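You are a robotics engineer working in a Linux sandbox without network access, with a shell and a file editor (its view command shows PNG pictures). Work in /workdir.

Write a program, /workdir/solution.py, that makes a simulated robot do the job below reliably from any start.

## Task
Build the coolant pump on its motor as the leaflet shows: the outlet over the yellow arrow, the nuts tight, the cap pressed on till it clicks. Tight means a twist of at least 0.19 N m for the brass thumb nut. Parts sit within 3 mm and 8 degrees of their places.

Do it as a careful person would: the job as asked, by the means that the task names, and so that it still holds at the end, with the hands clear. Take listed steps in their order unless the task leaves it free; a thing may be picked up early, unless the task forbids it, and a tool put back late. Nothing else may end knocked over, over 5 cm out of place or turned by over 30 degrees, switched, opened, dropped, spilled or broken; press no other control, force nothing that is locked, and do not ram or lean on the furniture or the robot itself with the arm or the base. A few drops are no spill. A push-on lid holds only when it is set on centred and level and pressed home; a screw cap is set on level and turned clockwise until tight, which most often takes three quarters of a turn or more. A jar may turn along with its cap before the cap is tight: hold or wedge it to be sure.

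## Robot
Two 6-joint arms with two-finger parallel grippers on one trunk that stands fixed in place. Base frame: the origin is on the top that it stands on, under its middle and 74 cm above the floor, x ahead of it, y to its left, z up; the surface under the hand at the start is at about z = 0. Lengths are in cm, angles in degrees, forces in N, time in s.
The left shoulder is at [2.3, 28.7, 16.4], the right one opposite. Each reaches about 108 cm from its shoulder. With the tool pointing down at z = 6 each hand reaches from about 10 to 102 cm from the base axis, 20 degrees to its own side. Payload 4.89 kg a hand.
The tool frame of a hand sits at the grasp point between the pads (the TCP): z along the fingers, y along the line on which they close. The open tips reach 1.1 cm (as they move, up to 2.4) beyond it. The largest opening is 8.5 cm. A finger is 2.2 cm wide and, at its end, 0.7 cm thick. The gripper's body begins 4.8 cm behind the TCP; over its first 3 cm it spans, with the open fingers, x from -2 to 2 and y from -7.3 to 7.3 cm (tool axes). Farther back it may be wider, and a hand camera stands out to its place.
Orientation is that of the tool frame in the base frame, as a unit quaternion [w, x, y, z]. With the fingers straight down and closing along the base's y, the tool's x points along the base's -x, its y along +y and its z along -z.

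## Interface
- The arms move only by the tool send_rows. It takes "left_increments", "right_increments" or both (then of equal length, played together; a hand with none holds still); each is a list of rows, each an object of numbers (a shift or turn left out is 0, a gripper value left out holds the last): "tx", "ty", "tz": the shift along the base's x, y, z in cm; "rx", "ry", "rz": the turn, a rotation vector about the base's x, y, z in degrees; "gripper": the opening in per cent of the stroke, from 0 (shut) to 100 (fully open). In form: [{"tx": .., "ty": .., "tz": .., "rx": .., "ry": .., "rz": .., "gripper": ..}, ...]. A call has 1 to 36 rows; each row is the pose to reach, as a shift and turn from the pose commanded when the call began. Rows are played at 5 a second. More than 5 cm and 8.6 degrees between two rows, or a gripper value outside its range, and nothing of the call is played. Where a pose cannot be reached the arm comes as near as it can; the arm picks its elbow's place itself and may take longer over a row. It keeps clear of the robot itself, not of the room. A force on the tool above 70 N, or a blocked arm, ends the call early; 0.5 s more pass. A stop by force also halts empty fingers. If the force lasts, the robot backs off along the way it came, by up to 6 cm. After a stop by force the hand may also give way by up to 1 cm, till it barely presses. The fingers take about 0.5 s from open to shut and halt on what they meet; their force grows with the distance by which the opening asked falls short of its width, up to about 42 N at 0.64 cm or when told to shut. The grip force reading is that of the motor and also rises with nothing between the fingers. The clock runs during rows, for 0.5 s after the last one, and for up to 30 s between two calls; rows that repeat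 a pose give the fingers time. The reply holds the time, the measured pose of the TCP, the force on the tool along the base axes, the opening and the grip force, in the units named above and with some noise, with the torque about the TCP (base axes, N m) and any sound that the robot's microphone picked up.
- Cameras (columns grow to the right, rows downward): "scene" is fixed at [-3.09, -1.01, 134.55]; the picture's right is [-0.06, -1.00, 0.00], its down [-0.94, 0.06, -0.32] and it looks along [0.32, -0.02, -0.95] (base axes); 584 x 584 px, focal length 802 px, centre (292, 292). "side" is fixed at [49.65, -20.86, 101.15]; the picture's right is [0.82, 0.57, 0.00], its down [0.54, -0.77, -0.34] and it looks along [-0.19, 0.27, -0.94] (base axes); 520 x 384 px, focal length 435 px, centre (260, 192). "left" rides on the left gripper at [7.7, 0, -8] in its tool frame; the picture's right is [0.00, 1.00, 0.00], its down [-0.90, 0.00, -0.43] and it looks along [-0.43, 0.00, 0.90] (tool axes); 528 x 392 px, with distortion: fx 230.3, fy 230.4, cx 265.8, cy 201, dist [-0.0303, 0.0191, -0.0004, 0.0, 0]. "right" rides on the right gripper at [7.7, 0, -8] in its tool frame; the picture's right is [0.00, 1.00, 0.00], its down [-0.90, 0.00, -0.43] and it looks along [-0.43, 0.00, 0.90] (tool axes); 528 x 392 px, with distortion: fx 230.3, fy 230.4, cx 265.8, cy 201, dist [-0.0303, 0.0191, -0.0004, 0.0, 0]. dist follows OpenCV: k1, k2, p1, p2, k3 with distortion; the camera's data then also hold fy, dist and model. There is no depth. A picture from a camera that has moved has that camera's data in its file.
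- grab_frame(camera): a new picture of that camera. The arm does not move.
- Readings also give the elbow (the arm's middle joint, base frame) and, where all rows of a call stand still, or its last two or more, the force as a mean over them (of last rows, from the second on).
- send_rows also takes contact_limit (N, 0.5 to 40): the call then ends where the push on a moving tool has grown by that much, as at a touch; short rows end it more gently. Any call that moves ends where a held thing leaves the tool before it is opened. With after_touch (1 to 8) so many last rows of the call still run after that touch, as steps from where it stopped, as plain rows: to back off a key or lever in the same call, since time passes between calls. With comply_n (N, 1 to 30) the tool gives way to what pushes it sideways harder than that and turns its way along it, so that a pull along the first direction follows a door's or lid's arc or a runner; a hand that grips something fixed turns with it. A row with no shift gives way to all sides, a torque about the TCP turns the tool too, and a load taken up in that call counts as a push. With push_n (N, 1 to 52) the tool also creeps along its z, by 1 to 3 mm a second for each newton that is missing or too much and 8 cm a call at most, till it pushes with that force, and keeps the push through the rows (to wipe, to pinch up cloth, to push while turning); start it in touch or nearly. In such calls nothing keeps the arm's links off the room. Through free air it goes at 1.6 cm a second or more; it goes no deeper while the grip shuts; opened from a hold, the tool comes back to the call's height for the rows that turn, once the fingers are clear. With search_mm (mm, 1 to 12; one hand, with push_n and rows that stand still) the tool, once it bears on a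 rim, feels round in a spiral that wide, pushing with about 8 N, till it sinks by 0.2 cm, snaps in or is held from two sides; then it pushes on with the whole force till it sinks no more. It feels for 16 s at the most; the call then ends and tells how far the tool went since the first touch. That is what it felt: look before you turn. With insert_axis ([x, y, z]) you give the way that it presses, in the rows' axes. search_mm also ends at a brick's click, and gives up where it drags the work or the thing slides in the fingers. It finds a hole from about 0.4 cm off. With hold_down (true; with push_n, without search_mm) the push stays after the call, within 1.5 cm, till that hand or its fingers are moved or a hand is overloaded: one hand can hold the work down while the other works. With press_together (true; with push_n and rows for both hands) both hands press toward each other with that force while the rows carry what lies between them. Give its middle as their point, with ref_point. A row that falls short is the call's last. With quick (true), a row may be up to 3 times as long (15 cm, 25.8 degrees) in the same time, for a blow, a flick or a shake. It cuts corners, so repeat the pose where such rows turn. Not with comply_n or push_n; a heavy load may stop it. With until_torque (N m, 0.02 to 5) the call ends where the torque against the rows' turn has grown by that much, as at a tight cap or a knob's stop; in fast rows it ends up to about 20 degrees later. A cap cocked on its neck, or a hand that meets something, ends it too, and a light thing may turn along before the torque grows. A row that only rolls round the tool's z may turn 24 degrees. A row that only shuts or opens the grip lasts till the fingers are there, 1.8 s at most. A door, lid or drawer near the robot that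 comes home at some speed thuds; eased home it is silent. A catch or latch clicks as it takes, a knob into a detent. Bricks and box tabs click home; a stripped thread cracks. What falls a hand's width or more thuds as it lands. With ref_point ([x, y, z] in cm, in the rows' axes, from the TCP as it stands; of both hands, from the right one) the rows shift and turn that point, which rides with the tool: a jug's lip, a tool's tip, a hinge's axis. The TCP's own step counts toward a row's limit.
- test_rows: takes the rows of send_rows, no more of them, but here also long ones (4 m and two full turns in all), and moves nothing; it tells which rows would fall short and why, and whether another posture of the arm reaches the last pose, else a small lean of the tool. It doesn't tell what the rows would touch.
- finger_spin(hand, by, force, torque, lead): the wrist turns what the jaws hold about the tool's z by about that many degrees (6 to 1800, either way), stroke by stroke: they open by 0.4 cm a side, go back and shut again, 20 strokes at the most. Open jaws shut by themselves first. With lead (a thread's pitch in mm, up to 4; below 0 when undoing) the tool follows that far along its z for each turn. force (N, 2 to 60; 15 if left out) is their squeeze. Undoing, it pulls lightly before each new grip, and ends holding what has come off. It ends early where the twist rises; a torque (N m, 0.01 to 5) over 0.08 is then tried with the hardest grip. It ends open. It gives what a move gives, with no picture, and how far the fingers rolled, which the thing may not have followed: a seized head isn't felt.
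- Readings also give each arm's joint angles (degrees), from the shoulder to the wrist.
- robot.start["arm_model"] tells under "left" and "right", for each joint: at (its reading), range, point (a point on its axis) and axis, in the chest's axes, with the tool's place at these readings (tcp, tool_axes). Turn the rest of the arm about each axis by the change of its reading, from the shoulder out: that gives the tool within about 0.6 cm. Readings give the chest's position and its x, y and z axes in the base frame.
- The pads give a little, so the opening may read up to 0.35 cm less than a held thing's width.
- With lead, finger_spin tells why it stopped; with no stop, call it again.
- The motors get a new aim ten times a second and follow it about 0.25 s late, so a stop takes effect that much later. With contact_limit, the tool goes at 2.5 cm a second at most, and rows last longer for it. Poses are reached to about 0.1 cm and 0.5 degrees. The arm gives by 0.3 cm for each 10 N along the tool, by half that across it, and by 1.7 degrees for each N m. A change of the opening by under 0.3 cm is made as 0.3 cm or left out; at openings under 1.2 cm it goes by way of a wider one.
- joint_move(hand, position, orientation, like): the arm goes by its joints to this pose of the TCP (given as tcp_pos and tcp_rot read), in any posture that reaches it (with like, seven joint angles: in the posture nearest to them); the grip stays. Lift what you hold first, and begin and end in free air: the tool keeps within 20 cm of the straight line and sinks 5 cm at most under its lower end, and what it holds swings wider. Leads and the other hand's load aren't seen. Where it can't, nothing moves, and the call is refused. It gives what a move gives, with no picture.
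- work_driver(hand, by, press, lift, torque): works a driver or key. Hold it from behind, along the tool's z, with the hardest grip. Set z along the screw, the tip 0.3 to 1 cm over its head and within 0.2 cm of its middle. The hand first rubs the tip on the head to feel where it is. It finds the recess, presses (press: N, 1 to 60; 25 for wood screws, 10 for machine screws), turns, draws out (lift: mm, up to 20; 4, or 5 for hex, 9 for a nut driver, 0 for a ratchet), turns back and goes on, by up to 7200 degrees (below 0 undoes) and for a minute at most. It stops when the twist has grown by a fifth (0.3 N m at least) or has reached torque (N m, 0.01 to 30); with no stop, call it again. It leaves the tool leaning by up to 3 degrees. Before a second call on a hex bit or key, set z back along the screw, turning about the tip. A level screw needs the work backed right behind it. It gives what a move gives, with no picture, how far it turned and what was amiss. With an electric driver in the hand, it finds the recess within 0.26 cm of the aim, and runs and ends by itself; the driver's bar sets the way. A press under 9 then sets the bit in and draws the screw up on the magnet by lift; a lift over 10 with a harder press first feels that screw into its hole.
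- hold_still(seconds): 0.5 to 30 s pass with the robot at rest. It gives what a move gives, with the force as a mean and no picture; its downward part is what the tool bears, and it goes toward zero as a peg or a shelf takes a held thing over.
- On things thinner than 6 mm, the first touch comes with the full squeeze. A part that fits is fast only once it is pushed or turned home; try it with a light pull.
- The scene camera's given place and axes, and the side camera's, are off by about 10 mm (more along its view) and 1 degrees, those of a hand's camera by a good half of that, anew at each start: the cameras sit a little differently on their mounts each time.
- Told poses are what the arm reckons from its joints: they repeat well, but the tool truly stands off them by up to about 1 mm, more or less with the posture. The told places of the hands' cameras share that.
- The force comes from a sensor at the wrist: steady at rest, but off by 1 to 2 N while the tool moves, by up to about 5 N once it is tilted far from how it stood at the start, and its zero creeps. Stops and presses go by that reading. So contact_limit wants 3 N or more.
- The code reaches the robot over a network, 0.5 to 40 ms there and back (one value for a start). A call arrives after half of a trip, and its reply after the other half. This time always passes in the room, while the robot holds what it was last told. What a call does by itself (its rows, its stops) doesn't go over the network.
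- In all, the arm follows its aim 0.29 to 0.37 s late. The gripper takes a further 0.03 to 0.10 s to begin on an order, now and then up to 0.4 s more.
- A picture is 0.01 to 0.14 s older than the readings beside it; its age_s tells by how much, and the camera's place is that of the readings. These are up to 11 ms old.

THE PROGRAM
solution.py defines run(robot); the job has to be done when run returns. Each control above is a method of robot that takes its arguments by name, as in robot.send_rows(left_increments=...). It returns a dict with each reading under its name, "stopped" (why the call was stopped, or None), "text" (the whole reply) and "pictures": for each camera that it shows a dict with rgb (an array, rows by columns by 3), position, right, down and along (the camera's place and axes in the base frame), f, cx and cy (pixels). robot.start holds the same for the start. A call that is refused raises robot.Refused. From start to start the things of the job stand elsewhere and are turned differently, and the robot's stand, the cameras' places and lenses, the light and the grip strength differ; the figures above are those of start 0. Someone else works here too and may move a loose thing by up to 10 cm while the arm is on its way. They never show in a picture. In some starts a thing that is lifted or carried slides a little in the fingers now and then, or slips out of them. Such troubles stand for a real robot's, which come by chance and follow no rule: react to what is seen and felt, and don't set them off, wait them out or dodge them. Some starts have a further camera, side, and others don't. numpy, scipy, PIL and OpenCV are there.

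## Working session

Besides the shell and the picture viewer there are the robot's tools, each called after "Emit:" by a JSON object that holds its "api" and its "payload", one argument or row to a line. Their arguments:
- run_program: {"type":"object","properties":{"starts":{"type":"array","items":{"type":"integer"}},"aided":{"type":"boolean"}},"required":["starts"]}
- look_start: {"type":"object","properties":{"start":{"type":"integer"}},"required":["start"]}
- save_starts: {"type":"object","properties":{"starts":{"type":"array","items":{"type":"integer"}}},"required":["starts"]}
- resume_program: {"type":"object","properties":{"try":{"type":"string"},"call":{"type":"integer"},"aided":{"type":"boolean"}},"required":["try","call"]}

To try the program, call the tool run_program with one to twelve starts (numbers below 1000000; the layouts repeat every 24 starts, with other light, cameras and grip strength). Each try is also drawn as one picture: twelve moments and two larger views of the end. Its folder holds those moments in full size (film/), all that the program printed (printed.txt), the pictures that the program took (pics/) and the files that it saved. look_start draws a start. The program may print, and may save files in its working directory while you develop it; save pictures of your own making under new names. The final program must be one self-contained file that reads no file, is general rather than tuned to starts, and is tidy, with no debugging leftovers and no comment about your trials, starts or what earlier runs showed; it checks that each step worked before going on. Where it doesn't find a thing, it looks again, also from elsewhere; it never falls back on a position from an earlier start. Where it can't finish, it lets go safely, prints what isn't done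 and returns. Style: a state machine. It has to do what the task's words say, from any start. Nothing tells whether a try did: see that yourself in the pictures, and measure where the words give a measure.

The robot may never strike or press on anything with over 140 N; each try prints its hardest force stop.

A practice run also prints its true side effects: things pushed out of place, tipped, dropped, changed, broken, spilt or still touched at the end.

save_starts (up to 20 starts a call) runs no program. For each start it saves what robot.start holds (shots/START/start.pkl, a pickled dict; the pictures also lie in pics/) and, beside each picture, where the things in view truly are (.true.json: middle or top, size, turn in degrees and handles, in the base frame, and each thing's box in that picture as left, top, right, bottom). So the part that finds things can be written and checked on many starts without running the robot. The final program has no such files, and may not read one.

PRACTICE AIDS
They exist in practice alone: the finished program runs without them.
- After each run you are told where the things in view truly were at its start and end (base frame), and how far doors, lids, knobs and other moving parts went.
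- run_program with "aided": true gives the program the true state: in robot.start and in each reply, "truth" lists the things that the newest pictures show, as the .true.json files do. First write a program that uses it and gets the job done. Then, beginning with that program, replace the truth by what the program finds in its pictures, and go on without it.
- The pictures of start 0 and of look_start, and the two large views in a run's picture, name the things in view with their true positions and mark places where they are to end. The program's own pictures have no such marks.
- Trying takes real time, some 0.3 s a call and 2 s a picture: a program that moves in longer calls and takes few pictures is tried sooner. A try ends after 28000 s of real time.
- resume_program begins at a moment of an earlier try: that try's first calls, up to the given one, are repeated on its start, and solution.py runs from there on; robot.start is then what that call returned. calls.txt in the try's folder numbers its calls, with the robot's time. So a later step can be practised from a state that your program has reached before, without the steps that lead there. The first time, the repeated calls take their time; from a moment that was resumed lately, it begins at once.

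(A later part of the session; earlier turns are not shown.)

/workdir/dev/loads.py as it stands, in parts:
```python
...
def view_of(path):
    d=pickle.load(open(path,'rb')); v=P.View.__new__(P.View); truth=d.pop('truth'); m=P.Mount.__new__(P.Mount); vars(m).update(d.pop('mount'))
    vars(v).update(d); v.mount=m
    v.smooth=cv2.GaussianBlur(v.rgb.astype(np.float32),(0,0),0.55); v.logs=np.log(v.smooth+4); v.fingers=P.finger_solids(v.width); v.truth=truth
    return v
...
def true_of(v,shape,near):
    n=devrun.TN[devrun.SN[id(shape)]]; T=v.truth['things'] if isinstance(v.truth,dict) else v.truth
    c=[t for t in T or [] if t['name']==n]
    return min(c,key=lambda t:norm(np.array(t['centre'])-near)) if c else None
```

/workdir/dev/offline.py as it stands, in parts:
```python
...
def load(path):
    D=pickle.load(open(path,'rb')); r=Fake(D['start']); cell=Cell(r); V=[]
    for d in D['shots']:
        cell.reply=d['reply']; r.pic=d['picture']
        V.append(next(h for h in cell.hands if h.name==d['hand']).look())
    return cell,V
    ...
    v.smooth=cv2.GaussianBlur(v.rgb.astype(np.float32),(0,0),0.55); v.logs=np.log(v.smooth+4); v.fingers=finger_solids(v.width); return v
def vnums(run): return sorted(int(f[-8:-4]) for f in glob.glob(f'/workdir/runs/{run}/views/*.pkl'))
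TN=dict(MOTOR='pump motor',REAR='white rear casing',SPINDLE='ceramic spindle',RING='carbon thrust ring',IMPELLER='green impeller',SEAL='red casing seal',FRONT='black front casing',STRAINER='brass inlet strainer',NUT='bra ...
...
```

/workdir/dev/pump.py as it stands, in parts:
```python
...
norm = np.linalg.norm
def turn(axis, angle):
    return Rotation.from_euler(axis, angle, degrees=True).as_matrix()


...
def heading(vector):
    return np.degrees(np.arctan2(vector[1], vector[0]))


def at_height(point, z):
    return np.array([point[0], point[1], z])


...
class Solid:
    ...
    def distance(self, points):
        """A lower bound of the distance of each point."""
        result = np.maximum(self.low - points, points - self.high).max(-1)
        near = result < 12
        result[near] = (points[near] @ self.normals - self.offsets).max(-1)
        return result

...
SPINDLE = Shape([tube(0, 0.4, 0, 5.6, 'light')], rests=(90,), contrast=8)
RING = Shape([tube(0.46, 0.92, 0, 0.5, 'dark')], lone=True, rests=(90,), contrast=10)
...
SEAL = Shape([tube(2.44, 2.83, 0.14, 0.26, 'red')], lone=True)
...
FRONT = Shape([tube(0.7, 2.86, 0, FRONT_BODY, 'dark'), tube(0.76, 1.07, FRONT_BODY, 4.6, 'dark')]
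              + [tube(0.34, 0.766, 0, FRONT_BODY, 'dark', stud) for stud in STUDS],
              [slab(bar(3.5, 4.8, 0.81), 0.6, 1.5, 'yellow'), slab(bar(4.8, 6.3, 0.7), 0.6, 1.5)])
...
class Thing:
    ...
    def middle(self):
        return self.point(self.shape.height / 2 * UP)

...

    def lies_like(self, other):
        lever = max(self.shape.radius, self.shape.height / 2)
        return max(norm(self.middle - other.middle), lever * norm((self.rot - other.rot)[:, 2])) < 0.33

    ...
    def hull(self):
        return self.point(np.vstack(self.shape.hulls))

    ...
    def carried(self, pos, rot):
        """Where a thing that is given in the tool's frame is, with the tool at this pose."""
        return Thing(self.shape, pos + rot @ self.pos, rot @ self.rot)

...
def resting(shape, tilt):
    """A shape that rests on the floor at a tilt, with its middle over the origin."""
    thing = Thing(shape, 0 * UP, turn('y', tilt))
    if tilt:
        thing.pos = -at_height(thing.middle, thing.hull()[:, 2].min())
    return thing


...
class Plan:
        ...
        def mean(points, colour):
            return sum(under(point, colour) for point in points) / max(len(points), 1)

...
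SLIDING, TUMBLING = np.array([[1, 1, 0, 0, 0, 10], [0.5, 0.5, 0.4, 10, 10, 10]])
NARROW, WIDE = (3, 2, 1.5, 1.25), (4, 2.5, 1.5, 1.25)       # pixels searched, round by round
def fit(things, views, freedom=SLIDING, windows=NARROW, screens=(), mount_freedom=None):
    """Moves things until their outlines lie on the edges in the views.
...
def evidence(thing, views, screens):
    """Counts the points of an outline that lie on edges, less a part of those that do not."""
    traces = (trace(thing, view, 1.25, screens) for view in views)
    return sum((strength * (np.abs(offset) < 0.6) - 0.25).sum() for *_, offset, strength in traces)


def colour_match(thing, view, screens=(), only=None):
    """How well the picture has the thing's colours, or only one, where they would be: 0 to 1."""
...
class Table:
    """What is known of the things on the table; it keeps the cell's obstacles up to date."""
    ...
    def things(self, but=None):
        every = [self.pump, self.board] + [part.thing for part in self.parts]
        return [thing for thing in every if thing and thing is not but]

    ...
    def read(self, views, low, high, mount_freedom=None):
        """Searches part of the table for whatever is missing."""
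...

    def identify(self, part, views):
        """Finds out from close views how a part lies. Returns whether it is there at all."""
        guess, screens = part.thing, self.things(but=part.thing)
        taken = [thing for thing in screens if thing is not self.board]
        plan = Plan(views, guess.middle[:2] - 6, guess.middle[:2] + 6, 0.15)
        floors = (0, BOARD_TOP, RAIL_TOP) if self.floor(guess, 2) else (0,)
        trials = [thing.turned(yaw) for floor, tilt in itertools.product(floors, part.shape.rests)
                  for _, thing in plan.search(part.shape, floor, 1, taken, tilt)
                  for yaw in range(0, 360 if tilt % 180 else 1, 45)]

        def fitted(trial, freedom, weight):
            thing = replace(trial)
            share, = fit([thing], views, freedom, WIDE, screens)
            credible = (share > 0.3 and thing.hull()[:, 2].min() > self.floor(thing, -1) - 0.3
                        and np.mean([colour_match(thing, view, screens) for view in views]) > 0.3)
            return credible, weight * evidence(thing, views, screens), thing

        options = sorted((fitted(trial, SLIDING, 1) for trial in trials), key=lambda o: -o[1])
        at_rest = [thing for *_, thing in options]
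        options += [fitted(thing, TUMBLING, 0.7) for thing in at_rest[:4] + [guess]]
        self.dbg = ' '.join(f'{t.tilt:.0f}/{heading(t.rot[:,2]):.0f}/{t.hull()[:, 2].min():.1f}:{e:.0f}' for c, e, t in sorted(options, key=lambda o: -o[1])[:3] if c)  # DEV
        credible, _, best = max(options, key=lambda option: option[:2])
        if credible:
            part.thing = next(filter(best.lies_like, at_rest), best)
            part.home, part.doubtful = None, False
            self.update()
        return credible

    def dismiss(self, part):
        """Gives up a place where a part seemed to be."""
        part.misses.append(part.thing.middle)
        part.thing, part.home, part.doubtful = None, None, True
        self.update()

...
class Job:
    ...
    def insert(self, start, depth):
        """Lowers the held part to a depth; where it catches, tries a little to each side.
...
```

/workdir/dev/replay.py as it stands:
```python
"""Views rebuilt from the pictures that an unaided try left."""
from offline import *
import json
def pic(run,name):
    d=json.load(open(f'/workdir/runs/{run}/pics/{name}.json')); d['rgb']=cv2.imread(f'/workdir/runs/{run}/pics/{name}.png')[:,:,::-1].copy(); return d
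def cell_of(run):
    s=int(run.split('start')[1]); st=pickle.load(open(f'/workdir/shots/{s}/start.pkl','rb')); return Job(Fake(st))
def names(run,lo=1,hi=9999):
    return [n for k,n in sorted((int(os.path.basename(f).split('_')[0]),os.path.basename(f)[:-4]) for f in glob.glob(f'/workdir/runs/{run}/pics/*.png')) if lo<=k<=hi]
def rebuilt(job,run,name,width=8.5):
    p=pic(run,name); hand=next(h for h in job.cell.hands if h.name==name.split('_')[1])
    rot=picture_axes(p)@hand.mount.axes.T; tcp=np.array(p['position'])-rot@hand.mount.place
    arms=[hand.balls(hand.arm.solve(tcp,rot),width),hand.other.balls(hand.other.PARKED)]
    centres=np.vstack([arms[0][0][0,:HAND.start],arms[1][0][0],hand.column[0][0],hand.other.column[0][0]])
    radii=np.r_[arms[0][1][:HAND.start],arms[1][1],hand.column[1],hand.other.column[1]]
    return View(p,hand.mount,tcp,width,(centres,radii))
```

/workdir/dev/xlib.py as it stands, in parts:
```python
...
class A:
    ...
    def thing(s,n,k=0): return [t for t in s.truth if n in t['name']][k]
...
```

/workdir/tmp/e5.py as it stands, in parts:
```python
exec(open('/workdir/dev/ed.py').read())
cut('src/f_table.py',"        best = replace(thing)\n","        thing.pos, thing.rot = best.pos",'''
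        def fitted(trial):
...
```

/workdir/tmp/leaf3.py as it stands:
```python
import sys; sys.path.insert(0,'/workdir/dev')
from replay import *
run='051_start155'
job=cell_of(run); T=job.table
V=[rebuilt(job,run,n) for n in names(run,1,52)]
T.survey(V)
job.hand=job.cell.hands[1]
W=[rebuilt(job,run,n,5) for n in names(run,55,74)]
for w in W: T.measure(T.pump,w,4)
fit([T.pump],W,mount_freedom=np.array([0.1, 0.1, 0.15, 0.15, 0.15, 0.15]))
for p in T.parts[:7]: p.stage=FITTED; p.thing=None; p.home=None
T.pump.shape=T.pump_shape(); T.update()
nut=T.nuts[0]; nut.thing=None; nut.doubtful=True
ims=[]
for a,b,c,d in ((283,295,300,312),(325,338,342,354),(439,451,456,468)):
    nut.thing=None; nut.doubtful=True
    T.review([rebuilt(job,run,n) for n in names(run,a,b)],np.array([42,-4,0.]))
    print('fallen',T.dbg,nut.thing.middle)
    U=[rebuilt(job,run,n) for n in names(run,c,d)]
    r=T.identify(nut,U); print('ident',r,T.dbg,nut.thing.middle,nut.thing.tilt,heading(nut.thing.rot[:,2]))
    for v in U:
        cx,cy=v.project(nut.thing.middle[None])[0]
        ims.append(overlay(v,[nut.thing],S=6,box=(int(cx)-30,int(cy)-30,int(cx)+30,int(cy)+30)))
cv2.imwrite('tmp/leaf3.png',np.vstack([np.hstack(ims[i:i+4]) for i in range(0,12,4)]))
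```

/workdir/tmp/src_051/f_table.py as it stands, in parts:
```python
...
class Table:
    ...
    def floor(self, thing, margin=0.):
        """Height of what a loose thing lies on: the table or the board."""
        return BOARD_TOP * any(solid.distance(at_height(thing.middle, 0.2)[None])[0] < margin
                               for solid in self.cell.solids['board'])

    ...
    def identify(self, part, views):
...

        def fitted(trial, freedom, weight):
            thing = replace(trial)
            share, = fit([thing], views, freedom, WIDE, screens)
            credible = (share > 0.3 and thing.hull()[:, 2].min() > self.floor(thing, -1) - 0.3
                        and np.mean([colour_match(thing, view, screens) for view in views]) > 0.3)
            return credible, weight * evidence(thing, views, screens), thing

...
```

```bash
cd /workdir; grep -h IDENT runs/0[34]*/log.txt runs/050*/log.txt | cut -c1-150 | tail -40; sed -n 1,60p src/c_pictures.py
```

```text
  90  110.6 IDENT rear casing 4 v [15.91 -24.01 2.05] low 0.00 tilt 0.00 | true 15.90 -24.10 z[0.0, 4.1] yaw 144 tilt 0 | 0:0.46 68:0.14 68:0.12 68:0.
 200  246.1 IDENT impeller 4 v [10.24 -1.40 1.50] low 0.00 tilt 0.00 | true 10.30 -1.50 z[0.0, 3.0] yaw 179 tilt 0 | 0:0.63 69:0.23 69:0.27 69:0.23 69
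  91  113.6 IDENT rear casing 4 v [16.02 -21.13 2.05] low 0.00 tilt 0.00 | true 16.00 -21.10 z[0.0, 4.1] yaw -29 tilt 0 | 0:0.41 68:0.12 68:0.09 68:0.
 149  183.5 IDENT rear casing 4 v [10.46 -28.27 2.05] low 0.00 tilt 0.00 | true 10.40 -28.30 z[0.0, 4.1] yaw -37 tilt 0 | 0:0.53 68:0.12 68:0.12 68:0.
 337  397.6 IDENT front casing 4 v [38.11 -28.97 2.30] low 0.00 tilt 0.00 | true 38.20 -28.97 z[0.0, 4.6] yaw 37 tilt 0 | 0:0.58 0:0.64 0:0.64
  93  101.1 IDENT rear casing 4 v [37.13 33.03 2.05] low 0.00 tilt 0.00 | true 37.10 33.00 z[0.0, 4.1] yaw 36 tilt 0 | 0:0.36 68:0.09 68:0.09 68:0.05 
 118  127.5 IDENT rear casing 3 v [36.43 32.65 2.05] low 0.00 tilt 0.00 | true 36.40 32.70 z[0.0, 4.1] yaw 46 tilt 0 | 0:0.40 68:0.13 68:0.13 68:0.07 
 178  191.1 IDENT spindle 4 v [22.28 29.79 3.40] low 0.60 tilt 0.00 | true 22.30 29.80 z[0.6, 6.2] yaw -90 tilt 0 | 0:0.68 90:0.24 90:0.06 90:0.03 90:
 335  369.6 IDENT front casing 4 v [14.84 -24.23 2.30] low 0.00 tilt 0.00 | true 14.93 -24.12 z[0.0, 4.6] yaw 48 tilt 0 | 0:0.59 0:0.61 0:0.61
 154  180.7 IDENT rear casing 4 v [34.05 -32.97 2.05] low 0.00 tilt 0.00 | true 34.10 -33.00 z[0.0, 4.1] yaw -164 tilt 0 | 0:0.39 68:0.09 68:0.08 68:0
 410  463.8 IDENT thumb nut 3 4 v [56.20 -22.50 0.75] low 0.00 tilt 0.00 | true 56.30 -22.60 z[0.0, 1.5] yaw 91 tilt 0 | 0:0.54 45:0.37 45:0.40 45:0.3
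  94  114.7 IDENT rear casing 3 v [34.38 0.33 2.05] low 0.00 tilt 0.00 | true 34.40 0.40 z[0.0, 4.1] yaw -135 tilt 0 | 0:0.39 68:0.09 68:0.10 68:0.05 
 457  560.1 IDENT spindle 4 v [46.00 30.04 2.80] low 0.00 tilt 0.00 | true 46.00 30.10 z[0.0, 5.6] yaw -63 tilt 0 | 0:0.42 90:0.12 90:0.04 90:0.01 90:
1468 1827.2 IDENT cap 4 v [39.42 -0.53 0.87] low 0.00 tilt 0.00 | true 39.40 -0.50 z[0.0, 1.8] yaw -147 tilt 0 | 0:0.79 86:0.14 86:0.17 86:0.19 86:0.1
 203  279.3 IDENT rear casing 4 v [22.26 31.03 2.05] low 0.00 tilt 0.00 | true 22.30 31.10 z[0.0, 4.1] yaw 35 tilt 0 | 0:0.33 68:0.09 68:0.09 68:0.06 
 555  726.1 IDENT spindle 4 v [21.17 27.91 0.41] low 0.00 tilt 90.00 | true 21.20 28.00 z[-0.2, 1.0] yaw -25 tilt 90 | 0:0.15 90:0.35 90:0.08 90:0.00 
 605  803.4 IDENT spindle 4 v [21.96 32.86 2.80] low 0.00 tilt 0.00 | true 22.00 32.90 z[0.0, 5.6] yaw -138 tilt 0 | 0:0.41 90:0.16 90:0.04 90:0.01 90
 767  993.0 IDENT front casing 4 v [31.92 -15.04 2.30] low 0.00 tilt 0.00 | true 31.87 -14.98 z[0.0, 4.6] yaw 176 tilt 0 | 0:0.49 0:0.55 0:0.55
 993 1234.4 IDENT thumb nut 3 3 v [32.23 -3.18 0.75] low 0.00 tilt 0.00 | true 32.20 -3.20 z[0.0, 1.5] yaw -175 tilt 0 | 0:0.47 45:0.38 45:0.43 45:0.3
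 142  199.0 IDENT rear casing 3 v none [48.52 21.83 2.63] | true 23.10 39.60 z[0.0, 4.1] yaw 4 tilt 0 | 0:0.03 68:0.13 68:0.06 68:0.08 68:0.10 68:0.11
 174  233.6 IDENT rear casing 4 v none [34.04 35.38 2.47] | true 23.10 39.60 z[0.0, 4.1] yaw 4 tilt 0 | 0:0.06 68:0.03 68:0.03 68:0.03 68:0.04 68:0.03
 204  281.1 IDENT rear casing 4 v [23.06 39.61 2.05] low 0.00 tilt 0.00 | true 23.10 39.60 z[0.0, 4.1] yaw 4 tilt 0 | 0:0.49 68:0.12 68:0.12 68:0.07 6
 782  870.9 IDENT upper thrust ring 4 v [18.86 32.92 0.25] low 0.00 tilt 0.00 | true 18.80 32.90 z[0.0, 0.5] yaw -29 tilt 0 | 0:0.58 90:0.14 90:0.13 9
 938 1036.6 IDENT seal 4 v [19.02 30.10 0.13] low 0.14 tilt 0.00 | true 19.00 30.10 z[0.0, 0.4] yaw -90 tilt 0 | 0:0.98 0:0.98 0:0.98
1025 1139.9 IDENT seal 4 v [18.99 24.04 0.13] low 0.14 tilt 0.00 | true 19.00 24.00 z[0.0, 0.4] yaw -89 tilt 0 | 0:0.89 0:0.93 0:0.93
 414  541.7 IDENT spindle 4 v [16.16 21.00 2.80] low 0.00 tilt 0.00 | true 16.20 20.90 z[0.0, 5.6] yaw -80 tilt 0 | 0:0.47 90:0.11 90:0.02 90:0.05 90:
 158  204.5 IDENT spindle 4 v [18.63 24.69 0.41] low 0.00 tilt 90.00 | true 18.70 24.70 z[-0.1, 0.9] yaw -83 tilt 90 | 0:0.01 90:0.45 90:0.09 90:0.00 
 191  242.7 IDENT spindle 4 v [16.00 21.07 2.80] low 0.00 tilt 0.00 | true 16.00 21.10 z[0.0, 5.6] yaw 76 tilt 180 | 0:0.37 90:0.06 90:0.03 90:0.05 90
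 157  204.5 IDENT spindle 4 v [26.08 -7.04 0.41] low 0.00 tilt 90.00 | true 26.10 -7.10 z[-0.2, 1.0] yaw -135 tilt 90 | 0:0.06 90:0.63 90:0.10 90:0.01
 191  244.7 IDENT spindle 4 v [24.96 -9.03 2.80] low 0.00 tilt 0.00 | true 25.00 -9.00 z[0.0, 5.6] yaw -105 tilt 180 | 0:0.53 90:0.10 90:0.02 90:0.01 
 176  223.7 IDENT spindle 3 v [23.82 25.35 0.41] low 0.00 tilt 90.00 | true 23.80 25.30 z[-0.2, 1.0] yaw -131 tilt 90 | 0:0.11 90:0.33 90:0.06 90:0.00
 210  274.3 IDENT spindle 4 v [22.05 30.00 0.41] low 0.00 tilt 90.00 | true 22.10 30.00 z[-0.2, 1.0] yaw -11 tilt 90 | 0:0.10 90:0.35 90:0.10 90:0.01 
 240  321.0 IDENT spindle 4 v [19.01 27.11 2.80] low 0.00 tilt 0.00 | true 19.10 27.20 z[0.0, 5.6] yaw 46 tilt 180 | 0:0.47 90:0.13 90:0.09 90:0.03 90
 425  522.7 IDENT front casing 4 v [26.71 -4.79 2.30] low 0.00 tilt 0.00 | true 26.71 -4.69 z[0.0, 4.6] yaw 181 tilt 0 | 0:0.58 0:0.59 0:0.59
 156  204.8 IDENT spindle 4 v [23.10 24.31 0.41] low 0.00 tilt 90.00 | true 23.00 24.30 z[-0.1, 0.9] yaw -103 tilt 90 | 0:0.02 90:0.48 90:0.11 90:0.01
 189  248.2 IDENT spindle 4 v [19.00 27.07 2.80] low 0.00 tilt 0.00 | true 19.00 27.10 z[0.0, 5.6] yaw 160 tilt 0 | 0:0.56 90:0.06 90:0.05 90:0.02 90:
 219  271.6 IDENT spindle 3 v [19.00 27.07 2.80] low 0.00 tilt 0.00 | true 19.00 27.10 z[0.0, 5.6] yaw 160 tilt 0 | 0:0.74 90:0.16 90:0.06 90:0.00 90:
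 158  206.2 IDENT spindle 4 v [22.07 29.96 2.80] low 0.00 tilt 0.00 | true 22.20 30.00 z[0.0, 5.6] yaw -50 tilt 0 | 0:0.45 90:0.23 90:0.04 90:0.03 90:
 182  228.2 IDENT spindle 4 v [21.10 16.47 0.41] low 0.00 tilt 90.00 | true 21.10 16.50 z[-0.1, 1.0] yaw -123 tilt 90 | 0:0.06 90:0.51 90:0.10 90:0.04
 214  276.6 IDENT spindle 4 v [19.02 15.01 2.80] low 0.00 tilt 0.00 | true 19.00 15.00 z[0.0, 5.6] yaw -80 tilt 0 | 0:0.58 90:0.11 90:0.12 90:0.06 90:


# ---------------------------------------------------------------- pictures

COLOURS = {'light': ((-0.07, 0.07), (-0.09, 0.09), (-0.5, 1)),
           'dark': ((-0.12, 0.12), (-0.15, 0.15), (-9, -0.4)),
           'yellow': ((-0.08, 0.25), (0.33, 9), (-0.9, 1)),
           'brass': ((-0.02, 0.19), (0.08, 0.75), (-1.3, 1)),
           'orange': ((0.24, 9), (0.15, 9), (-2, 1)),
           'red': ((0.2, 9), (-0.3, 0.36), (-2.5, 0.2)),
           'green': ((-9, -0.17), (0.03, 9), (-2.5, 0.2)),
           'blue': ((-0.35, -0.04), (-0.45, -0.07), (-1.5, -0.1))}


def picture_axes(picture):
    axes = np.array([picture['right'], picture['down'], picture['along']], float).T
    return Rotation.from_matrix(axes).as_matrix()


class Mount:
    """Where a camera sits on its hand: as told, plus an error that is found from pictures."""

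    def __init__(self, picture, tcp, rot):
        self.place = (np.array(picture['position']) - tcp) @ rot
        self.axes = rot.T @ picture_axes(picture)
        self.error = np.zeros(6)
        self.tint = np.zeros(3)


def finger_solids(width):
    """What the fingers hide, in the tool frame."""
    tip, half = finger_reach(width), width / 2
    solids = []
    for side in (-1, 1):
        pad = corners((-1.2, 1.2), (half - 0.05, half + 1.1), (tip - 4, tip + 0.08))
        joint = corners((-1.5, 1.5), (half - 0.2, half + 2.4), (tip - 4.2,))
        link = corners((-2, 2), (half - 0.7, half + 4.4), (tip - 4.6, tip - 6.5))
        root = corners((-2, 2), (0.5, 7.4), (-8,))
        solids += [Solid(points * [1, side, 1])
                   for points in (pad, np.vstack([pad[2::4] - 0.3 * UP, joint]),
                                  np.vstack([link, root]))]
    return solids


class View:
    """A picture of a hand camera, with the pose of the hand that took it."""

    def __init__(self, picture, mount, tcp, width, arms):
        self.rgb = np.ascontiguousarray(picture['rgb'])
        self.smooth = cv2.GaussianBlur(self.rgb.astype(np.float32), (0, 0), 0.55)
        self.logs = np.log(self.smooth + 4)
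        self.mount, self.tcp, self.width, self.arms = mount, tcp, width, arms
        self.rot = picture_axes(picture) @ mount.axes.T
        self.focal = np.array([picture['f'], picture.get('fy', picture['f'])])
        self.centre = np.array([picture['cx'], picture['cy']]) - 0.5
        self.dist = np.array(picture.get('dist', np.zeros(5)), float)
        self.size = np.array(self.rgb.shape[1::-1])
        self.fingers = finger_solids(width)

    @property
```

```bash
cd /workdir; cat tmp/ident.py; cat dev/loads.py | head -40
```

```text
"""Re-runs every identify of some runs offline."""
import sys,re,os; sys.path.insert(0,'/workdir/dev')
from offline import *
import pump as P, devrun
def cases(pat='03[01]_*'):
    for d in sorted(glob.glob(f'/workdir/runs/{pat}')):
        run=os.path.basename(d); cks=sorted(int(os.path.basename(f)[:4]) for f in glob.glob(d+'/ck/*_examine.pkl')); vn=vnums(run)
        for l in open(d+'/log.txt'):
            if 'IDENT' in l:
                n=int(l.split()[0]); c=max(k for k in cks if k<n); yield run,c,[m for m in vn if c<m<=n]
def truth_of(views,part,job,near):
    name=devrun.TN[devrun.SN[id(part.shape)]]; T=views[-1].truth; T=T['things'] if isinstance(T,dict) else T
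    c=[t for t in T if t['name']==name and norm((np.array(t['centre'])-near)[:2])<7]
    return min(c,key=lambda t:norm((np.array(t['centre'])-near)[:2])) if c else None
if __name__=='__main__':
    only=sys.argv[2:] ; k=0; part_no=int(sys.argv[1][0]); parts=int(sys.argv[1][2])
    for i,(run,c,ns) in enumerate(cases()):
        if i%parts!=part_no: continue
        job=job_at(f'{run}/ck/{c:04d}_examine'); part=job.part
        if only and not any(o in part.name for o in only): continue
        job.table.place_board_parts() if 0 else None
        V=[view(run,m) for m in ns]; g=part.thing.middle; t=truth_of(V,part,job,g); t0=time.time()
        th=job.table.identify(part,V) and part.thing
        s=f'{th.middle[0]:.1f},{th.middle[1]:.1f},{th.middle[2]:.2f} t{th.tilt:.0f} y{heading(th.rot[:,2]):.0f}' if th else 'none'
        ts=f"{t['centre'][0]:.1f},{t['centre'][1]:.1f},{t['centre'][2]:.1f} t{t['tilt']}" if t else 'none'
        ok=(not th and not t) or (th and t and norm(th.middle-t['centre'])<0.3 and abs(th.tilt-t['tilt'])<5) or (th and t and part.shape in(RING,SPINDLE,SEAL) and norm(th.middle-t['centre'])<0.3 and abs(180-th.tilt-t['tilt'])<5)
        print('ok ' if ok else 'BAD',run[4:],ns[-1],part.name[-8:],s,'|',ts,getattr(job.table,'dbg',''),flush=True)
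"""In-hand sightings of the logged tries: (run, part name, held at the start of place, views)."""
from offline import *
import pump as P, devrun, re
def view_of(path):
    d=pickle.load(open(path,'rb')); v=P.View.__new__(P.View); truth=d.pop('truth'); m=P.Mount.__new__(P.Mount); vars(m).update(d.pop('mount'))
    vars(v).update(d); v.mount=m
    v.smooth=cv2.GaussianBlur(v.rgb.astype(np.float32),(0,0),0.55); v.logs=np.log(v.smooth+4); v.fingers=P.finger_solids(v.width); v.truth=truth
    return v
def places(run):
    base=f'/workdir/runs/{run}'; state=None; out=[]
    for l in open(base+'/log.txt'):
        w=l.split()
        if len(w)>3 and w[2]=='STATE':
            prev=state; state=w[3]
            if state=='place': out.append([int(w[0]),' '.join(w[4:-3]),[],prev=='pick'])
        elif state=='place' and len(w)>3 and w[2]=='look': out[-1][2].append(int(w[0]))
    for n,name,looks,first in out:
        try: job=devrun.Un(open(f'{base}/ck/{n:04d}_place.pkl','rb')).load()
        except Exception as e: print(run,n,e); continue
        yield name,job['held'],[(k,f'{base}/views/{k:04d}.pkl') for k in looks],job,first
def true_of(v,shape,near):
    n=devrun.TN[devrun.SN[id(shape)]]; T=v.truth['things'] if isinstance(v.truth,dict) else v.truth
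    c=[t for t in T or [] if t['name']==n]
    return min(c,key=lambda t:norm(np.array(t['centre'])-near)) if c else None
```

```bash
cd /workdir; cp dev/pump.py tmp/pump_051.py; python3 - <<'EOF'
p='src/f_table.py'; s=open(p).read()
old='''        options = sorted((fitted(trial, SLIDING, 1) for trial in trials), key=lambda o: -o[1])
        at_rest = [thing for *_, thing in options]
'''
new='''        options = [fitted(trial, SLIDING, 1) for trial in trials]
        if options:
            likeliest = max(options, key=lambda option: option[1])[2]
            options += [fitted(trial, SLIDING, 1) for trial in likeliest.other_rests()]
        at_rest = [thing for *_, thing in sorted(options, key=lambda option: -option[1])]
'''
assert old in s
s=s.replace(old,new); open(p,'w').write(s)
p='src/d_shapes.py'; s=open(p).read()
old='''    def lies_like(self, other):
'''
new='''    def other_rests(self):
        """The ways in which it might lie instead, on the same spot."""
        spot = at_height(self.middle, self.hull()[:, 2].min())
        return [resting(self.shape, tilt).carried(spot, turn('z', yaw + self.yaw))
                for tilt in self.shape.rests for yaw in range(0, 360 if tilt % 180 else 1, 30)]

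    def lies_like(self, other):
'''
assert old in s
s=s.replace(old,new); open(p,'w').write(s)
EOF
sh dev/build.sh
cat > tmp/ident2.py <<'EOF'
"""Old against new identify, on every recorded case."""
import sys,re,os; sys.path.insert(0,'/workdir/dev')
from loads import *
import textwrap,inspect
src=open('/workdir/tmp/pump_051.py').read(); a=src.index('    def identify('); b=src.index('    def dismiss(')
ns=dict(vars(P)); exec(textwrap.dedent(src[a:b]),ns); old=ns['identify']
def cases():
    for d in sorted(glob.glob('/workdir/runs/0*')):
        if not os.path.exists(d+'/log.txt'): continue
        cks=sorted(int(os.path.basename(f)[:4]) for f in glob.glob(d+'/ck/*_examine.pkl')); vn=sorted(int(os.path.basename(f)[:4]) for f in glob.glob(d+'/views/*.pkl'))
        for l in open(d+'/log.txt'):
            if 'IDENT' in l:
                n=int(l.split()[0]); c=[k for k in cks if k<n]
                if c: yield d,max(c),[m for m in vn if max(c)<m<=n]
k,K=map(int,sys.argv[1].split('/'))
for i,(d,c,ns_) in enumerate(cases()):
    if i%K!=k: continue
    res=[]
    try:
        V=[view_of(f'{d}/views/{m:04d}.pkl') for m in ns_]
        for fn in (old,P.Table.identify):
            J=devrun.Un(open(f'{d}/ck/{c:04d}_examine.pkl','rb')).load(); part=J['part']; T=J['table']; g=part.thing.middle
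            t=true_of(V[-1],part.shape,g); t=t if t and norm((np.array(t['centre'])-g)[:2])<7 else None
            t0=time.time(); th=fn(T,part,V) and part.thing; dt=time.time()-t0
            sym=part.shape in(RING,SPINDLE,SEAL)
            off=0.3+1.3*(part.shape is FRONT)
            ok=(not th and not t) or bool(th and t and norm(th.middle-t['centre'])<off and (abs(th.tilt-t['tilt'])<5 or sym and abs(180-th.tilt-t['tilt'])<5))
            sh=th and fit([replace(th)],V,SLIDING/100,(1.25,),T.things(but=th))[0]
            res.append(('ok ' if ok else 'BAD',f'{th.middle[0]:.1f},{th.middle[1]:.1f},{th.middle[2]:.2f} t{th.tilt:.0f} y{heading(th.rot[:,2]):.0f} s{sh:.2f} L{T.sheet.distance(th.middle[None])[0]:.0f}' if th else 'none',f'{dt:.0f}s'))
    except Exception as e:
        print('ERR',d[-12:],c,repr(e)[:80],flush=True); continue
    ts=f"{t['centre'][0]:.1f},{t['centre'][1]:.1f},{t['centre'][2]:.1f} t{t['tilt']}" if t else 'none'
    print(res[0][0],res[1][0],os.path.basename(d),c,part.name[-8:],'|',*res[0][1:],'|',*res[1][1:],'|',ts,flush=True)
EOF
export OMP_NUM_THREADS=1 OPENBLAS_NUM_THREADS=1; (timeout 560 python3 tmp/ident2.py 0/2 > tmp/id0.txt 2>&1 &  timeout 560 python3 tmp/ident2.py 1/2 > tmp/id1.txt 2>&1; wait); cat tmp/id0.txt tmp/id1.txt | cut -c1-7 | sort | uniq -c; grep -h "BAD\|ERR" tmp/id0.txt tmp/id1.txt | head -60
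```

```text
     36 BAD BAD
      1 BAD ok 
     81 ok  ok 
BAD BAD 030_start17 513 cap | 51.0,-14.6,0.88 t180 y0 s0.27 L9 2s | 51.3,-14.5,0.88 t180 y0 s0.68 L9 5s | 45.7,-16.5,5.9 t0
BAD BAD 030_start19 600 r casing | none 5s | none 9s | 51.9,27.0,7.0 t0
BAD BAD 030_start19 660 r casing | none 5s | none 9s | 51.9,27.0,7.0 t0
BAD BAD 030_start2 555 ust ring | none 6s | 33.7,30.4,2.34 t90 y-152 s0.32 L16 9s | 38.9,27.2,5.3 t180
BAD BAD 030_start2 615 ust ring | none 4s | none 5s | 38.9,27.2,5.3 t180
BAD BAD 030_start22 509 impeller | 31.3,39.2,1.50 t0 y0 s0.62 L17 4s | 31.3,39.2,1.50 t0 y0 s0.62 L17 9s | 28.5,38.2,1.5 t0
BAD BAD 030_start5 248 cap | none 1s | none 1s | 31.2,-18.1,5.9 t0
BAD BAD 030_start5 308 cap | none 1s | none 1s | 31.2,-18.1,5.9 t0
BAD BAD 030_start5 381 mb nut 1 | none 4s | none 7s | 41.8,0.8,0.8 t0
BAD BAD 030_start5 441 mb nut 1 | none 4s | none 6s | 41.8,0.8,0.8 t0
BAD BAD 030_start5 516 strainer | 46.2,27.0,1.05 t0 y0 s0.59 L10 3s | 46.2,27.0,1.05 t0 y0 s0.59 L10 6s | 52.8,25.4,1.1 t0
BAD BAD 030_start5 590 strainer | 45.7,27.5,0.93 t72 y-10 s0.60 L10 4s | 45.7,27.5,0.93 t72 y-10 s0.60 L10 6s | 52.8,25.4,1.1 t0
BAD BAD 030_start7 331 mb nut 1 | none 4s | none 7s | 28.8,-2.1,5.7 t0
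BAD BAD 030_start7 387 mb nut 1 | none 3s | none 9s | 28.8,-2.1,5.7 t0
BAD BAD 030_start7 453 strainer | 31.0,27.0,1.05 t180 y0 s0.72 L12 5s | 31.0,27.0,1.05 t180 y-180 s0.73 L12 6s | none
BAD BAD 030_start7 521 strainer | 31.0,27.2,1.05 t180 y0 s0.71 L12 2s | 31.0,27.2,1.05 t180 y0 s0.71 L12 5s | none
BAD BAD 031_start0 126 cap | 56.1,1.3,0.88 t180 y-0 s0.70 L1 3s | 56.1,1.3,0.88 t180 y180 s0.72 L1 4s | none
BAD BAD 031_start0 808 ust ring | 60.7,20.2,0.94 t90 y175 s0.36 L-1 2s | 60.7,20.2,0.94 t90 y175 s0.36 L-1 3s | 59.1,16.2,0.8 t90
BAD BAD 030_start19 570 r casing | none 6s | none 8s | 51.9,27.0,7.0 t0
BAD BAD 030_start19 630 r casing | none 5s | none 10s | 51.9,27.0,7.0 t0
BAD BAD 030_start2 215 cap | 17.3,-30.3,1.12 t5 y65 s0.64 L33 5s | 17.4,-30.2,1.13 t167 y-111 s0.41 L33 5s | 19.9,-23.8,5.9 t0
BAD BAD 030_start2 585 ust ring | none 5s | 33.7,30.4,2.34 t90 y31 s0.35 L16 8s | 38.9,27.2,5.3 t180
BAD BAD 030_start2 645 ust ring | none 4s | 34.1,29.9,1.54 t90 y58 s0.28 L16 7s | 38.9,27.2,5.3 t180
BAD BAD 030_start22 487 impeller | 26.7,43.0,1.50 t0 y0 s0.64 L22 5s | 26.7,43.0,1.50 t0 y0 s0.64 L22 11s | 28.5,38.2,1.5 t0
BAD BAD 030_start5 218 cap | none 1s | none 1s | 31.2,-18.1,5.9 t0
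BAD BAD 030_start5 278 cap | none 1s | none 1s | 31.2,-18.1,5.9 t0
BAD BAD 030_start5 351 mb nut 1 | none 3s | none 7s | 41.8,0.8,0.8 t0
BAD BAD 030_start5 411 mb nut 1 | none 3s | none 5s | 41.8,0.8,0.8 t0
BAD BAD 030_start5 484 strainer | 51.5,24.8,0.93 t72 y163 s0.49 L5 4s | 51.5,24.8,0.93 t72 y163 s0.49 L5 7s | 52.8,25.4,1.1 t0
BAD BAD 030_start5 560 strainer | 46.9,28.1,1.05 t180 y-0 s0.77 L10 4s | 46.9,28.1,1.05 t180 y-0 s0.77 L10 6s | 52.8,25.4,1.1 t0
BAD BAD 030_start5 641 strainer | 46.0,27.1,1.05 t0 y0 s0.62 L10 2s | 46.0,27.1,1.05 t0 y0 s0.62 L10 5s | 52.8,25.4,1.1 t0
BAD BAD 030_start7 303 mb nut 1 | none 4s | none 7s | 28.8,-2.1,5.7 t0
BAD BAD 030_start7 359 mb nut 1 | none 4s | none 5s | 28.8,-2.1,5.7 t0
BAD BAD 030_start7 424 strainer | 23.8,20.7,1.05 t180 y0 s0.67 L12 4s | 23.8,20.7,1.05 t180 y0 s0.67 L12 8s | 28.8,16.9,1.1 t0
BAD BAD 030_start7 489 strainer | 31.0,27.1,1.05 t180 y0 s0.66 L12 3s | 31.0,27.1,1.05 t180 y-180 s0.67 L12 5s | none
BAD BAD 030_start7 554 strainer | 31.0,27.3,1.05 t180 y0 s0.73 L12 2s | 31.0,27.3,1.05 t180 y-180 s0.73 L12 6s | none
BAD ok  031_start0 735 ust ring | 60.9,20.3,0.94 t90 y-1 s0.30 L-1 2s | 59.1,16.1,0.94 t90 y-3 s0.55 L-0 2s | 59.1,16.2,0.8 t90
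```

```bash
cd /workdir; python3 - <<'EOF'
p='src/f_table.py'; s=open(p).read()
old=s[s.index("        def fitted(trial, freedom, weight):"):s.index("        at_rest = [thing for")]
new='''        def fitted(trial, freedom=SLIDING, weight=1, least=0.3):
            thing = replace(trial)
            share, = fit([thing], views, freedom, WIDE, screens)
            credible = (share > least and thing.hull()[:, 2].min() > self.floor(thing, -1) - 0.3
                        and np.mean([colour_match(thing, view, screens) for view in views]) > 0.3)
            return credible, weight * evidence(thing, views, screens), thing

        options = [fitted(trial) for trial in trials]
        *_, likeliest = max(options, key=lambda option: option[1], default=[guess])
        rivals = [fitted(trial, least=0.45) for trial in likeliest.other_rests()]
        options += [rival for rival in rivals if rival[0]]
'''
s=s.replace(old,new); open(p,'w').write(s)
EOF
sh dev/build.sh; export OMP_NUM_THREADS=1 OPENBLAS_NUM_THREADS=1; (python3 tmp/ident2.py 0/2 > tmp/id0.txt 2>&1 &  python3 tmp/ident2.py 1/2 > tmp/id1.txt 2>&1; wait); cat tmp/id0.txt tmp/id1.txt | cut -c1-7 | sort | uniq -c
```

```text
Still running in the background as job /tmp/bash_jobs.1000/daa71aef5a14 (pid 16113).
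```

```bash
cd /workdir; cat /tmp/bash_jobs.1000/daa71aef5a14/stdout; grep -h "^BAD ok\|^ok  BAD\|ERR" tmp/id0.txt tmp/id1.txt | head -30; echo; grep -h "^BAD BAD" tmp/id0.txt tmp/id1.txt | grep -v " 030_" | sort -k3 | head -40; echo near leaflet; grep -h " L-\?[01] " tmp/id0.txt tmp/id1.txt | cut -c1-150; python3 tmp/leaf3.py
```

```text
     80 BAD BAD
      2 BAD ok 
    229 ok  ok 
BAD ok  031_start0 735 ust ring | 60.9,20.3,0.94 t90 y-1 s0.30 L-1 3s | 59.1,16.1,0.94 t90 y-3 s0.55 L-0 6s | 59.1,16.2,0.8 t90
BAD ok  031_start3 188 mb nut 1 | 41.2,8.1,1.04 t45 y134 s0.29 L11 6s | 41.2,8.1,1.22 t90 y123 s0.63 L11 6s | 41.3,8.1,1.2 t90

BAD BAD 031_start0 126 cap | 56.1,1.3,0.88 t180 y-0 s0.70 L1 3s | 56.1,1.3,0.88 t180 y180 s0.72 L1 3s | none
BAD BAD 031_start0 808 ust ring | 60.7,20.2,0.94 t90 y175 s0.36 L-1 2s | 60.7,20.2,0.94 t90 y175 s0.36 L-1 5s | 59.1,16.2,0.8 t90
BAD BAD 031_start11 193 ust ring | 41.0,16.1,0.97 t9 y105 s0.30 L10 10s | 41.0,16.1,0.97 t9 y105 s0.30 L10 8s | 40.6,16.1,1.6 t6
BAD BAD 031_start11 229 ust ring | 40.6,16.1,1.65 t0 y0 s0.58 L11 4s | 40.6,16.2,1.65 t0 y0 s0.59 L11 6s | 40.6,16.1,1.6 t6
BAD BAD 031_start11 379 cap | -0.3,-28.2,0.88 t180 y0 s0.64 L52 4s | -0.3,-28.2,0.88 t180 y0 s0.64 L52 3s | none
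BAD BAD 031_start20 202 ust ring | 25.0,29.9,0.25 t0 y0 s0.53 L28 5s | 25.0,29.9,0.25 t0 y0 s0.53 L28 5s | none
BAD BAD 031_start20 259 impeller | 70.8,34.2,1.80 t69 y-101 s0.42 L13 5s | 70.8,34.2,1.80 t69 y-101 s0.42 L13 10s | none
BAD BAD 031_start20 289 impeller | 52.0,21.0,1.50 t0 y0 s0.61 L6 9s | 52.0,21.0,1.50 t0 y0 s0.61 L6 14s | none
BAD BAD 031_start20 331 impeller | 52.1,24.2,1.80 t69 y89 s0.43 L9 5s | 52.1,24.2,1.80 t69 y89 s0.43 L9 9s | none
BAD BAD 031_start20 360 impeller | 52.1,21.0,1.50 t0 y0 s0.60 L6 6s | 52.1,21.0,1.50 t0 y0 s0.60 L6 15s | none
BAD BAD 031_start20 396 impeller | 48.4,20.1,1.80 t69 y-155 s0.47 L8 9s | 48.4,20.1,1.80 t69 y-155 s0.47 L8 12s | none
BAD BAD 031_start20 422 impeller | 52.0,21.0,1.50 t0 y0 s0.55 L6 12s | 52.0,21.0,1.50 t0 y0 s0.55 L6 12s | none
BAD BAD 031_start20 483 strainer | 43.5,14.2,0.93 t72 y-31 s0.43 L6 4s | 43.5,14.2,0.93 t72 y-31 s0.43 L6 7s | 39.3,10.1,1.1 t0
BAD BAD 031_start20 513 strainer | 22.1,-21.1,1.05 t0 y0 s0.46 L14 7s | 22.1,-21.1,1.05 t0 y0 s0.46 L14 6s | none
BAD BAD 031_start20 555 strainer | 6.9,-32.3,1.05 t180 y-0 s0.44 L21 6s | 6.9,-32.3,1.05 t180 y-0 s0.44 L21 9s | none
BAD BAD 031_start20 661 cap | 12.1,-14.6,1.54 t86 y-141 s0.57 L16 3s | 12.1,-14.6,1.54 t86 y-141 s0.57 L16 4s | none
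BAD BAD 031_start20 692 cap | 16.0,-18.0,0.87 t0 y0 s0.83 L12 4s | 16.0,-18.0,0.87 t0 y0 s0.83 L12 3s | none
BAD BAD 031_start23 244 ust ring | 18.5,2.6,1.54 t90 y47 s0.28 L11 5s | 18.5,2.6,1.54 t90 y47 s0.28 L11 6s | none
BAD BAD 031_start23 322 ust ring | 40.1,1.2,0.94 t90 y-121 s0.28 L-1 1s | 40.1,1.2,0.94 t90 y-121 s0.28 L-1 4s | none
BAD BAD 031_start23 359 ust ring | 41.1,1.8,0.94 t90 y-125 s0.38 L-1 3s | 41.1,1.8,0.94 t90 y-125 s0.38 L-1 4s | none
BAD BAD 031_start23 442 spindle | 13.0,-3.6,0.41 t92 y137 s0.39 L19 2s | 13.0,-3.6,0.41 t92 y137 s0.39 L19 3s | none
BAD BAD 031_start23 510 spindle | 13.0,-3.5,0.41 t90 y137 s0.38 L19 4s | 13.0,-3.5,0.41 t90 y137 s0.38 L19 4s | none
BAD BAD 031_start23 542 spindle | 17.6,-3.3,0.41 t90 y-134 s0.37 L15 5s | 17.6,-3.3,0.41 t90 y-134 s0.37 L15 5s | none
BAD BAD 031_start23 573 spindle | 13.3,-3.3,2.96 t85 y-42 s0.43 L18 3s | 13.3,-3.3,2.96 t85 y-42 s0.43 L18 3s | none
BAD BAD 031_start23 606 spindle | 13.3,-3.3,2.64 t89 y-42 s0.43 L18 4s | 13.3,-3.3,2.64 t89 y-42 s0.43 L18 3s | none
BAD BAD 031_start23 720 impeller | 24.2,17.2,1.50 t180 y0 s0.62 L4 6s | 24.2,17.2,1.50 t180 y0 s0.62 L4 10s | 19.0,21.0,6.5 t0
BAD BAD 031_start23 88 mb nut 1 | 55.9,-9.9,1.04 t45 y23 s0.33 L-1 3s | 55.9,-9.9,1.04 t45 y23 s0.33 L-1 5s | none
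BAD BAD 031_start3 222 mb nut 1 | 54.9,18.9,1.22 t90 y-1 s0.20 L-1 2s | 54.9,18.9,1.22 t90 y-1 s0.20 L-1 5s | none
BAD BAD 031_start3 267 mb nut 1 | 54.7,-4.3,1.22 t90 y-5 s0.37 L-1 4s | 54.7,-4.3,1.22 t90 y-5 s0.37 L-1 9s | none
BAD BAD 031_start3 321 cap | 34.4,-29.9,0.88 t180 y0 s0.91 L17 3s | 34.4,-29.9,0.88 t180 y-180 s0.92 L17 4s | none
BAD BAD 031_start3 622 ust ring | 49.2,27.6,0.25 t0 y0 s0.56 L4 2s | 49.2,27.6,0.25 t0 y0 s0.56 L4 5s | none
BAD BAD 031_start3 661 ust ring | 49.3,27.6,0.25 t0 y0 s0.59 L4 3s | 49.3,27.6,0.25 t0 y0 s0.59 L4 3s | none
BAD BAD 031_start3 720 strainer | 43.6,7.7,1.04 t177 y69 s0.59 L9 5s | 43.6,7.7,1.04 t177 y69 s0.59 L9 10s | none
BAD BAD 031_start3 752 strainer | 43.6,7.7,1.05 t178 y38 s0.63 L9 3s | 43.6,7.7,1.05 t178 y38 s0.63 L9 6s | none
BAD BAD 031_start3 785 strainer | 43.6,7.7,1.04 t179 y132 s0.59 L9 7s | 43.6,7.7,1.04 t179 y132 s0.59 L9 9s | none
BAD BAD 031_start3 822 strainer | 43.6,7.7,1.01 t178 y83 s0.63 L9 3s | 43.6,7.7,1.01 t178 y83 s0.63 L9 6s | none
BAD BAD 031_start3 858 strainer | 43.5,7.7,1.03 t177 y103 s0.59 L9 3s | 43.5,7.7,1.03 t177 y103 s0.59 L9 8s | none
BAD BAD 031_start3 898 strainer | 43.5,7.6,1.05 t180 y-0 s0.67 L9 5s | 43.5,7.6,1.05 t180 y-0 s0.67 L9 8s | none
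BAD BAD 031_start6 220 cap | 27.5,-33.9,0.88 t180 y-0 s0.62 L23 4s | 27.5,-33.9,0.88 t180 y180 s0.63 L23 4s | none
BAD BAD 031_start6 338 cap | 46.7,-14.4,0.88 t180 y0 s0.66 L5 5s | 46.7,-14.4,0.88 t180 y-180 s0.68 L5 4s | none
near leaflet
BAD BAD 031_start0 126 cap | 56.1,1.3,0.88 t180 y-0 s0.70 L1 3s | 56.1,1.3,0.88 t180 y180 s0.72 L1 3s | none
BAD BAD 031_start0 808 ust ring | 60.7,20.2,0.94 t90 y175 s0.36 L-1 2s | 60.7,20.2,0.94 t90 y175 s0.36 L-1 5s | 59.1,16.2,0.8 t90
ok  ok  031_start18 136 seal | 25.9,9.0,0.94 t17 y-165 s0.91 L1 1s | 25.9,9.0,0.94 t17 y-165 s0.91 L1 1s | 25.9,9.0,1.0 t17
BAD BAD 031_start23 359 ust ring | 41.1,1.8,0.94 t90 y-125 s0.38 L-1 3s | 41.1,1.8,0.94 t90 y-125 s0.38 L-1 4s | none
ok  ok  031_start23 650 impeller | 32.5,5.4,1.80 t69 y-98 s0.39 L1 7s | 32.5,5.4,1.80 t69 y-98 s0.39 L1 13s | 32.5,5.4,1.7 t68
BAD BAD 031_start3 222 mb nut 1 | 54.9,18.9,1.22 t90 y-1 s0.20 L-1 2s | 54.9,18.9,1.22 t90 y-1 s0.20 L-1 5s | none
BAD BAD 031_start6 458 mb nut 1 | 54.6,-15.1,1.22 t90 y-34 s0.32 L-1 3s | 54.6,-15.1,1.22 t90 y-34 s0.32 L-1 9s | none
ok  ok  030_start12 189 strainer | 28.1,13.3,1.05 t180 y0 s0.69 L1 3s | 28.1,13.3,1.05 t180 y0 s0.69 L1 7s | 28.2,13.3,1.1 t180
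ok  ok  030_start9 319 cap | 52.3,-3.7,1.54 t86 y-93 s0.68 L-0 3s | 52.3,-3.7,1.54 t86 y-93 s0.68 L-0 3s | 52.3,-3.8,1.3 t86
BAD ok  031_start0 735 ust ring | 60.9,20.3,0.94 t90 y-1 s0.30 L-1 3s | 59.1,16.1,0.94 t90 y-3 s0.55 L-0 6s | 59.1,16.2,0.8 t90
BAD BAD 031_start23 88 mb nut 1 | 55.9,-9.9,1.04 t45 y23 s0.33 L-1 3s | 55.9,-9.9,1.04 t45 y23 s0.33 L-1 5s | none
BAD BAD 031_start23 322 ust ring | 40.1,1.2,0.94 t90 y-121 s0.28 L-1 1s | 40.1,1.2,0.94 t90 y-121 s0.28 L-1 4s | none
BAD BAD 031_start3 267 mb nut 1 | 54.7,-4.3,1.22 t90 y-5 s0.37 L-1 4s | 54.7,-4.3,1.22 t90 y-5 s0.37 L-1 9s | none
BAD BAD 034_start52 404 mb nut 2 | 51.2,-8.7,0.75 t0 y0 s0.56 L1 4s | 51.2,-8.7,0.75 t0 y0 s0.56 L1 7s | 51.3,-8.5,0.9 t10
fallen 0.34 40,-3/9:.63*(.54-.00) 0.13 53,22/72:.56*(.45-.36) [40.405 -2.676  0.728]
ident True 90/104/0.0:171 90/105/0.0:168 90/104/0.0:121 [40.466 -3.039  1.224] 89.99999999999999 104.2701210006748
fallen 0.33 41,-3/13:.66*(.50-.00) 0.03 52,21/84:.35*(.27-.31) [40.52  -2.722  0.796]
ident True 90/105/0.0:171 90/105/0.0:170 90/105/0.0:119 [40.474 -3.033  1.224] 89.99999999999999 104.75912825529483
fallen 0.34 40,-3/4:.64*(.53-.00) [40.321 -2.671  0.951]
ident True 90/105/0.0:154 90/105/0.0:153 90/105/0.0:115 [40.46  -3.061  1.224] 89.99999999999999 105.11298528046787
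```

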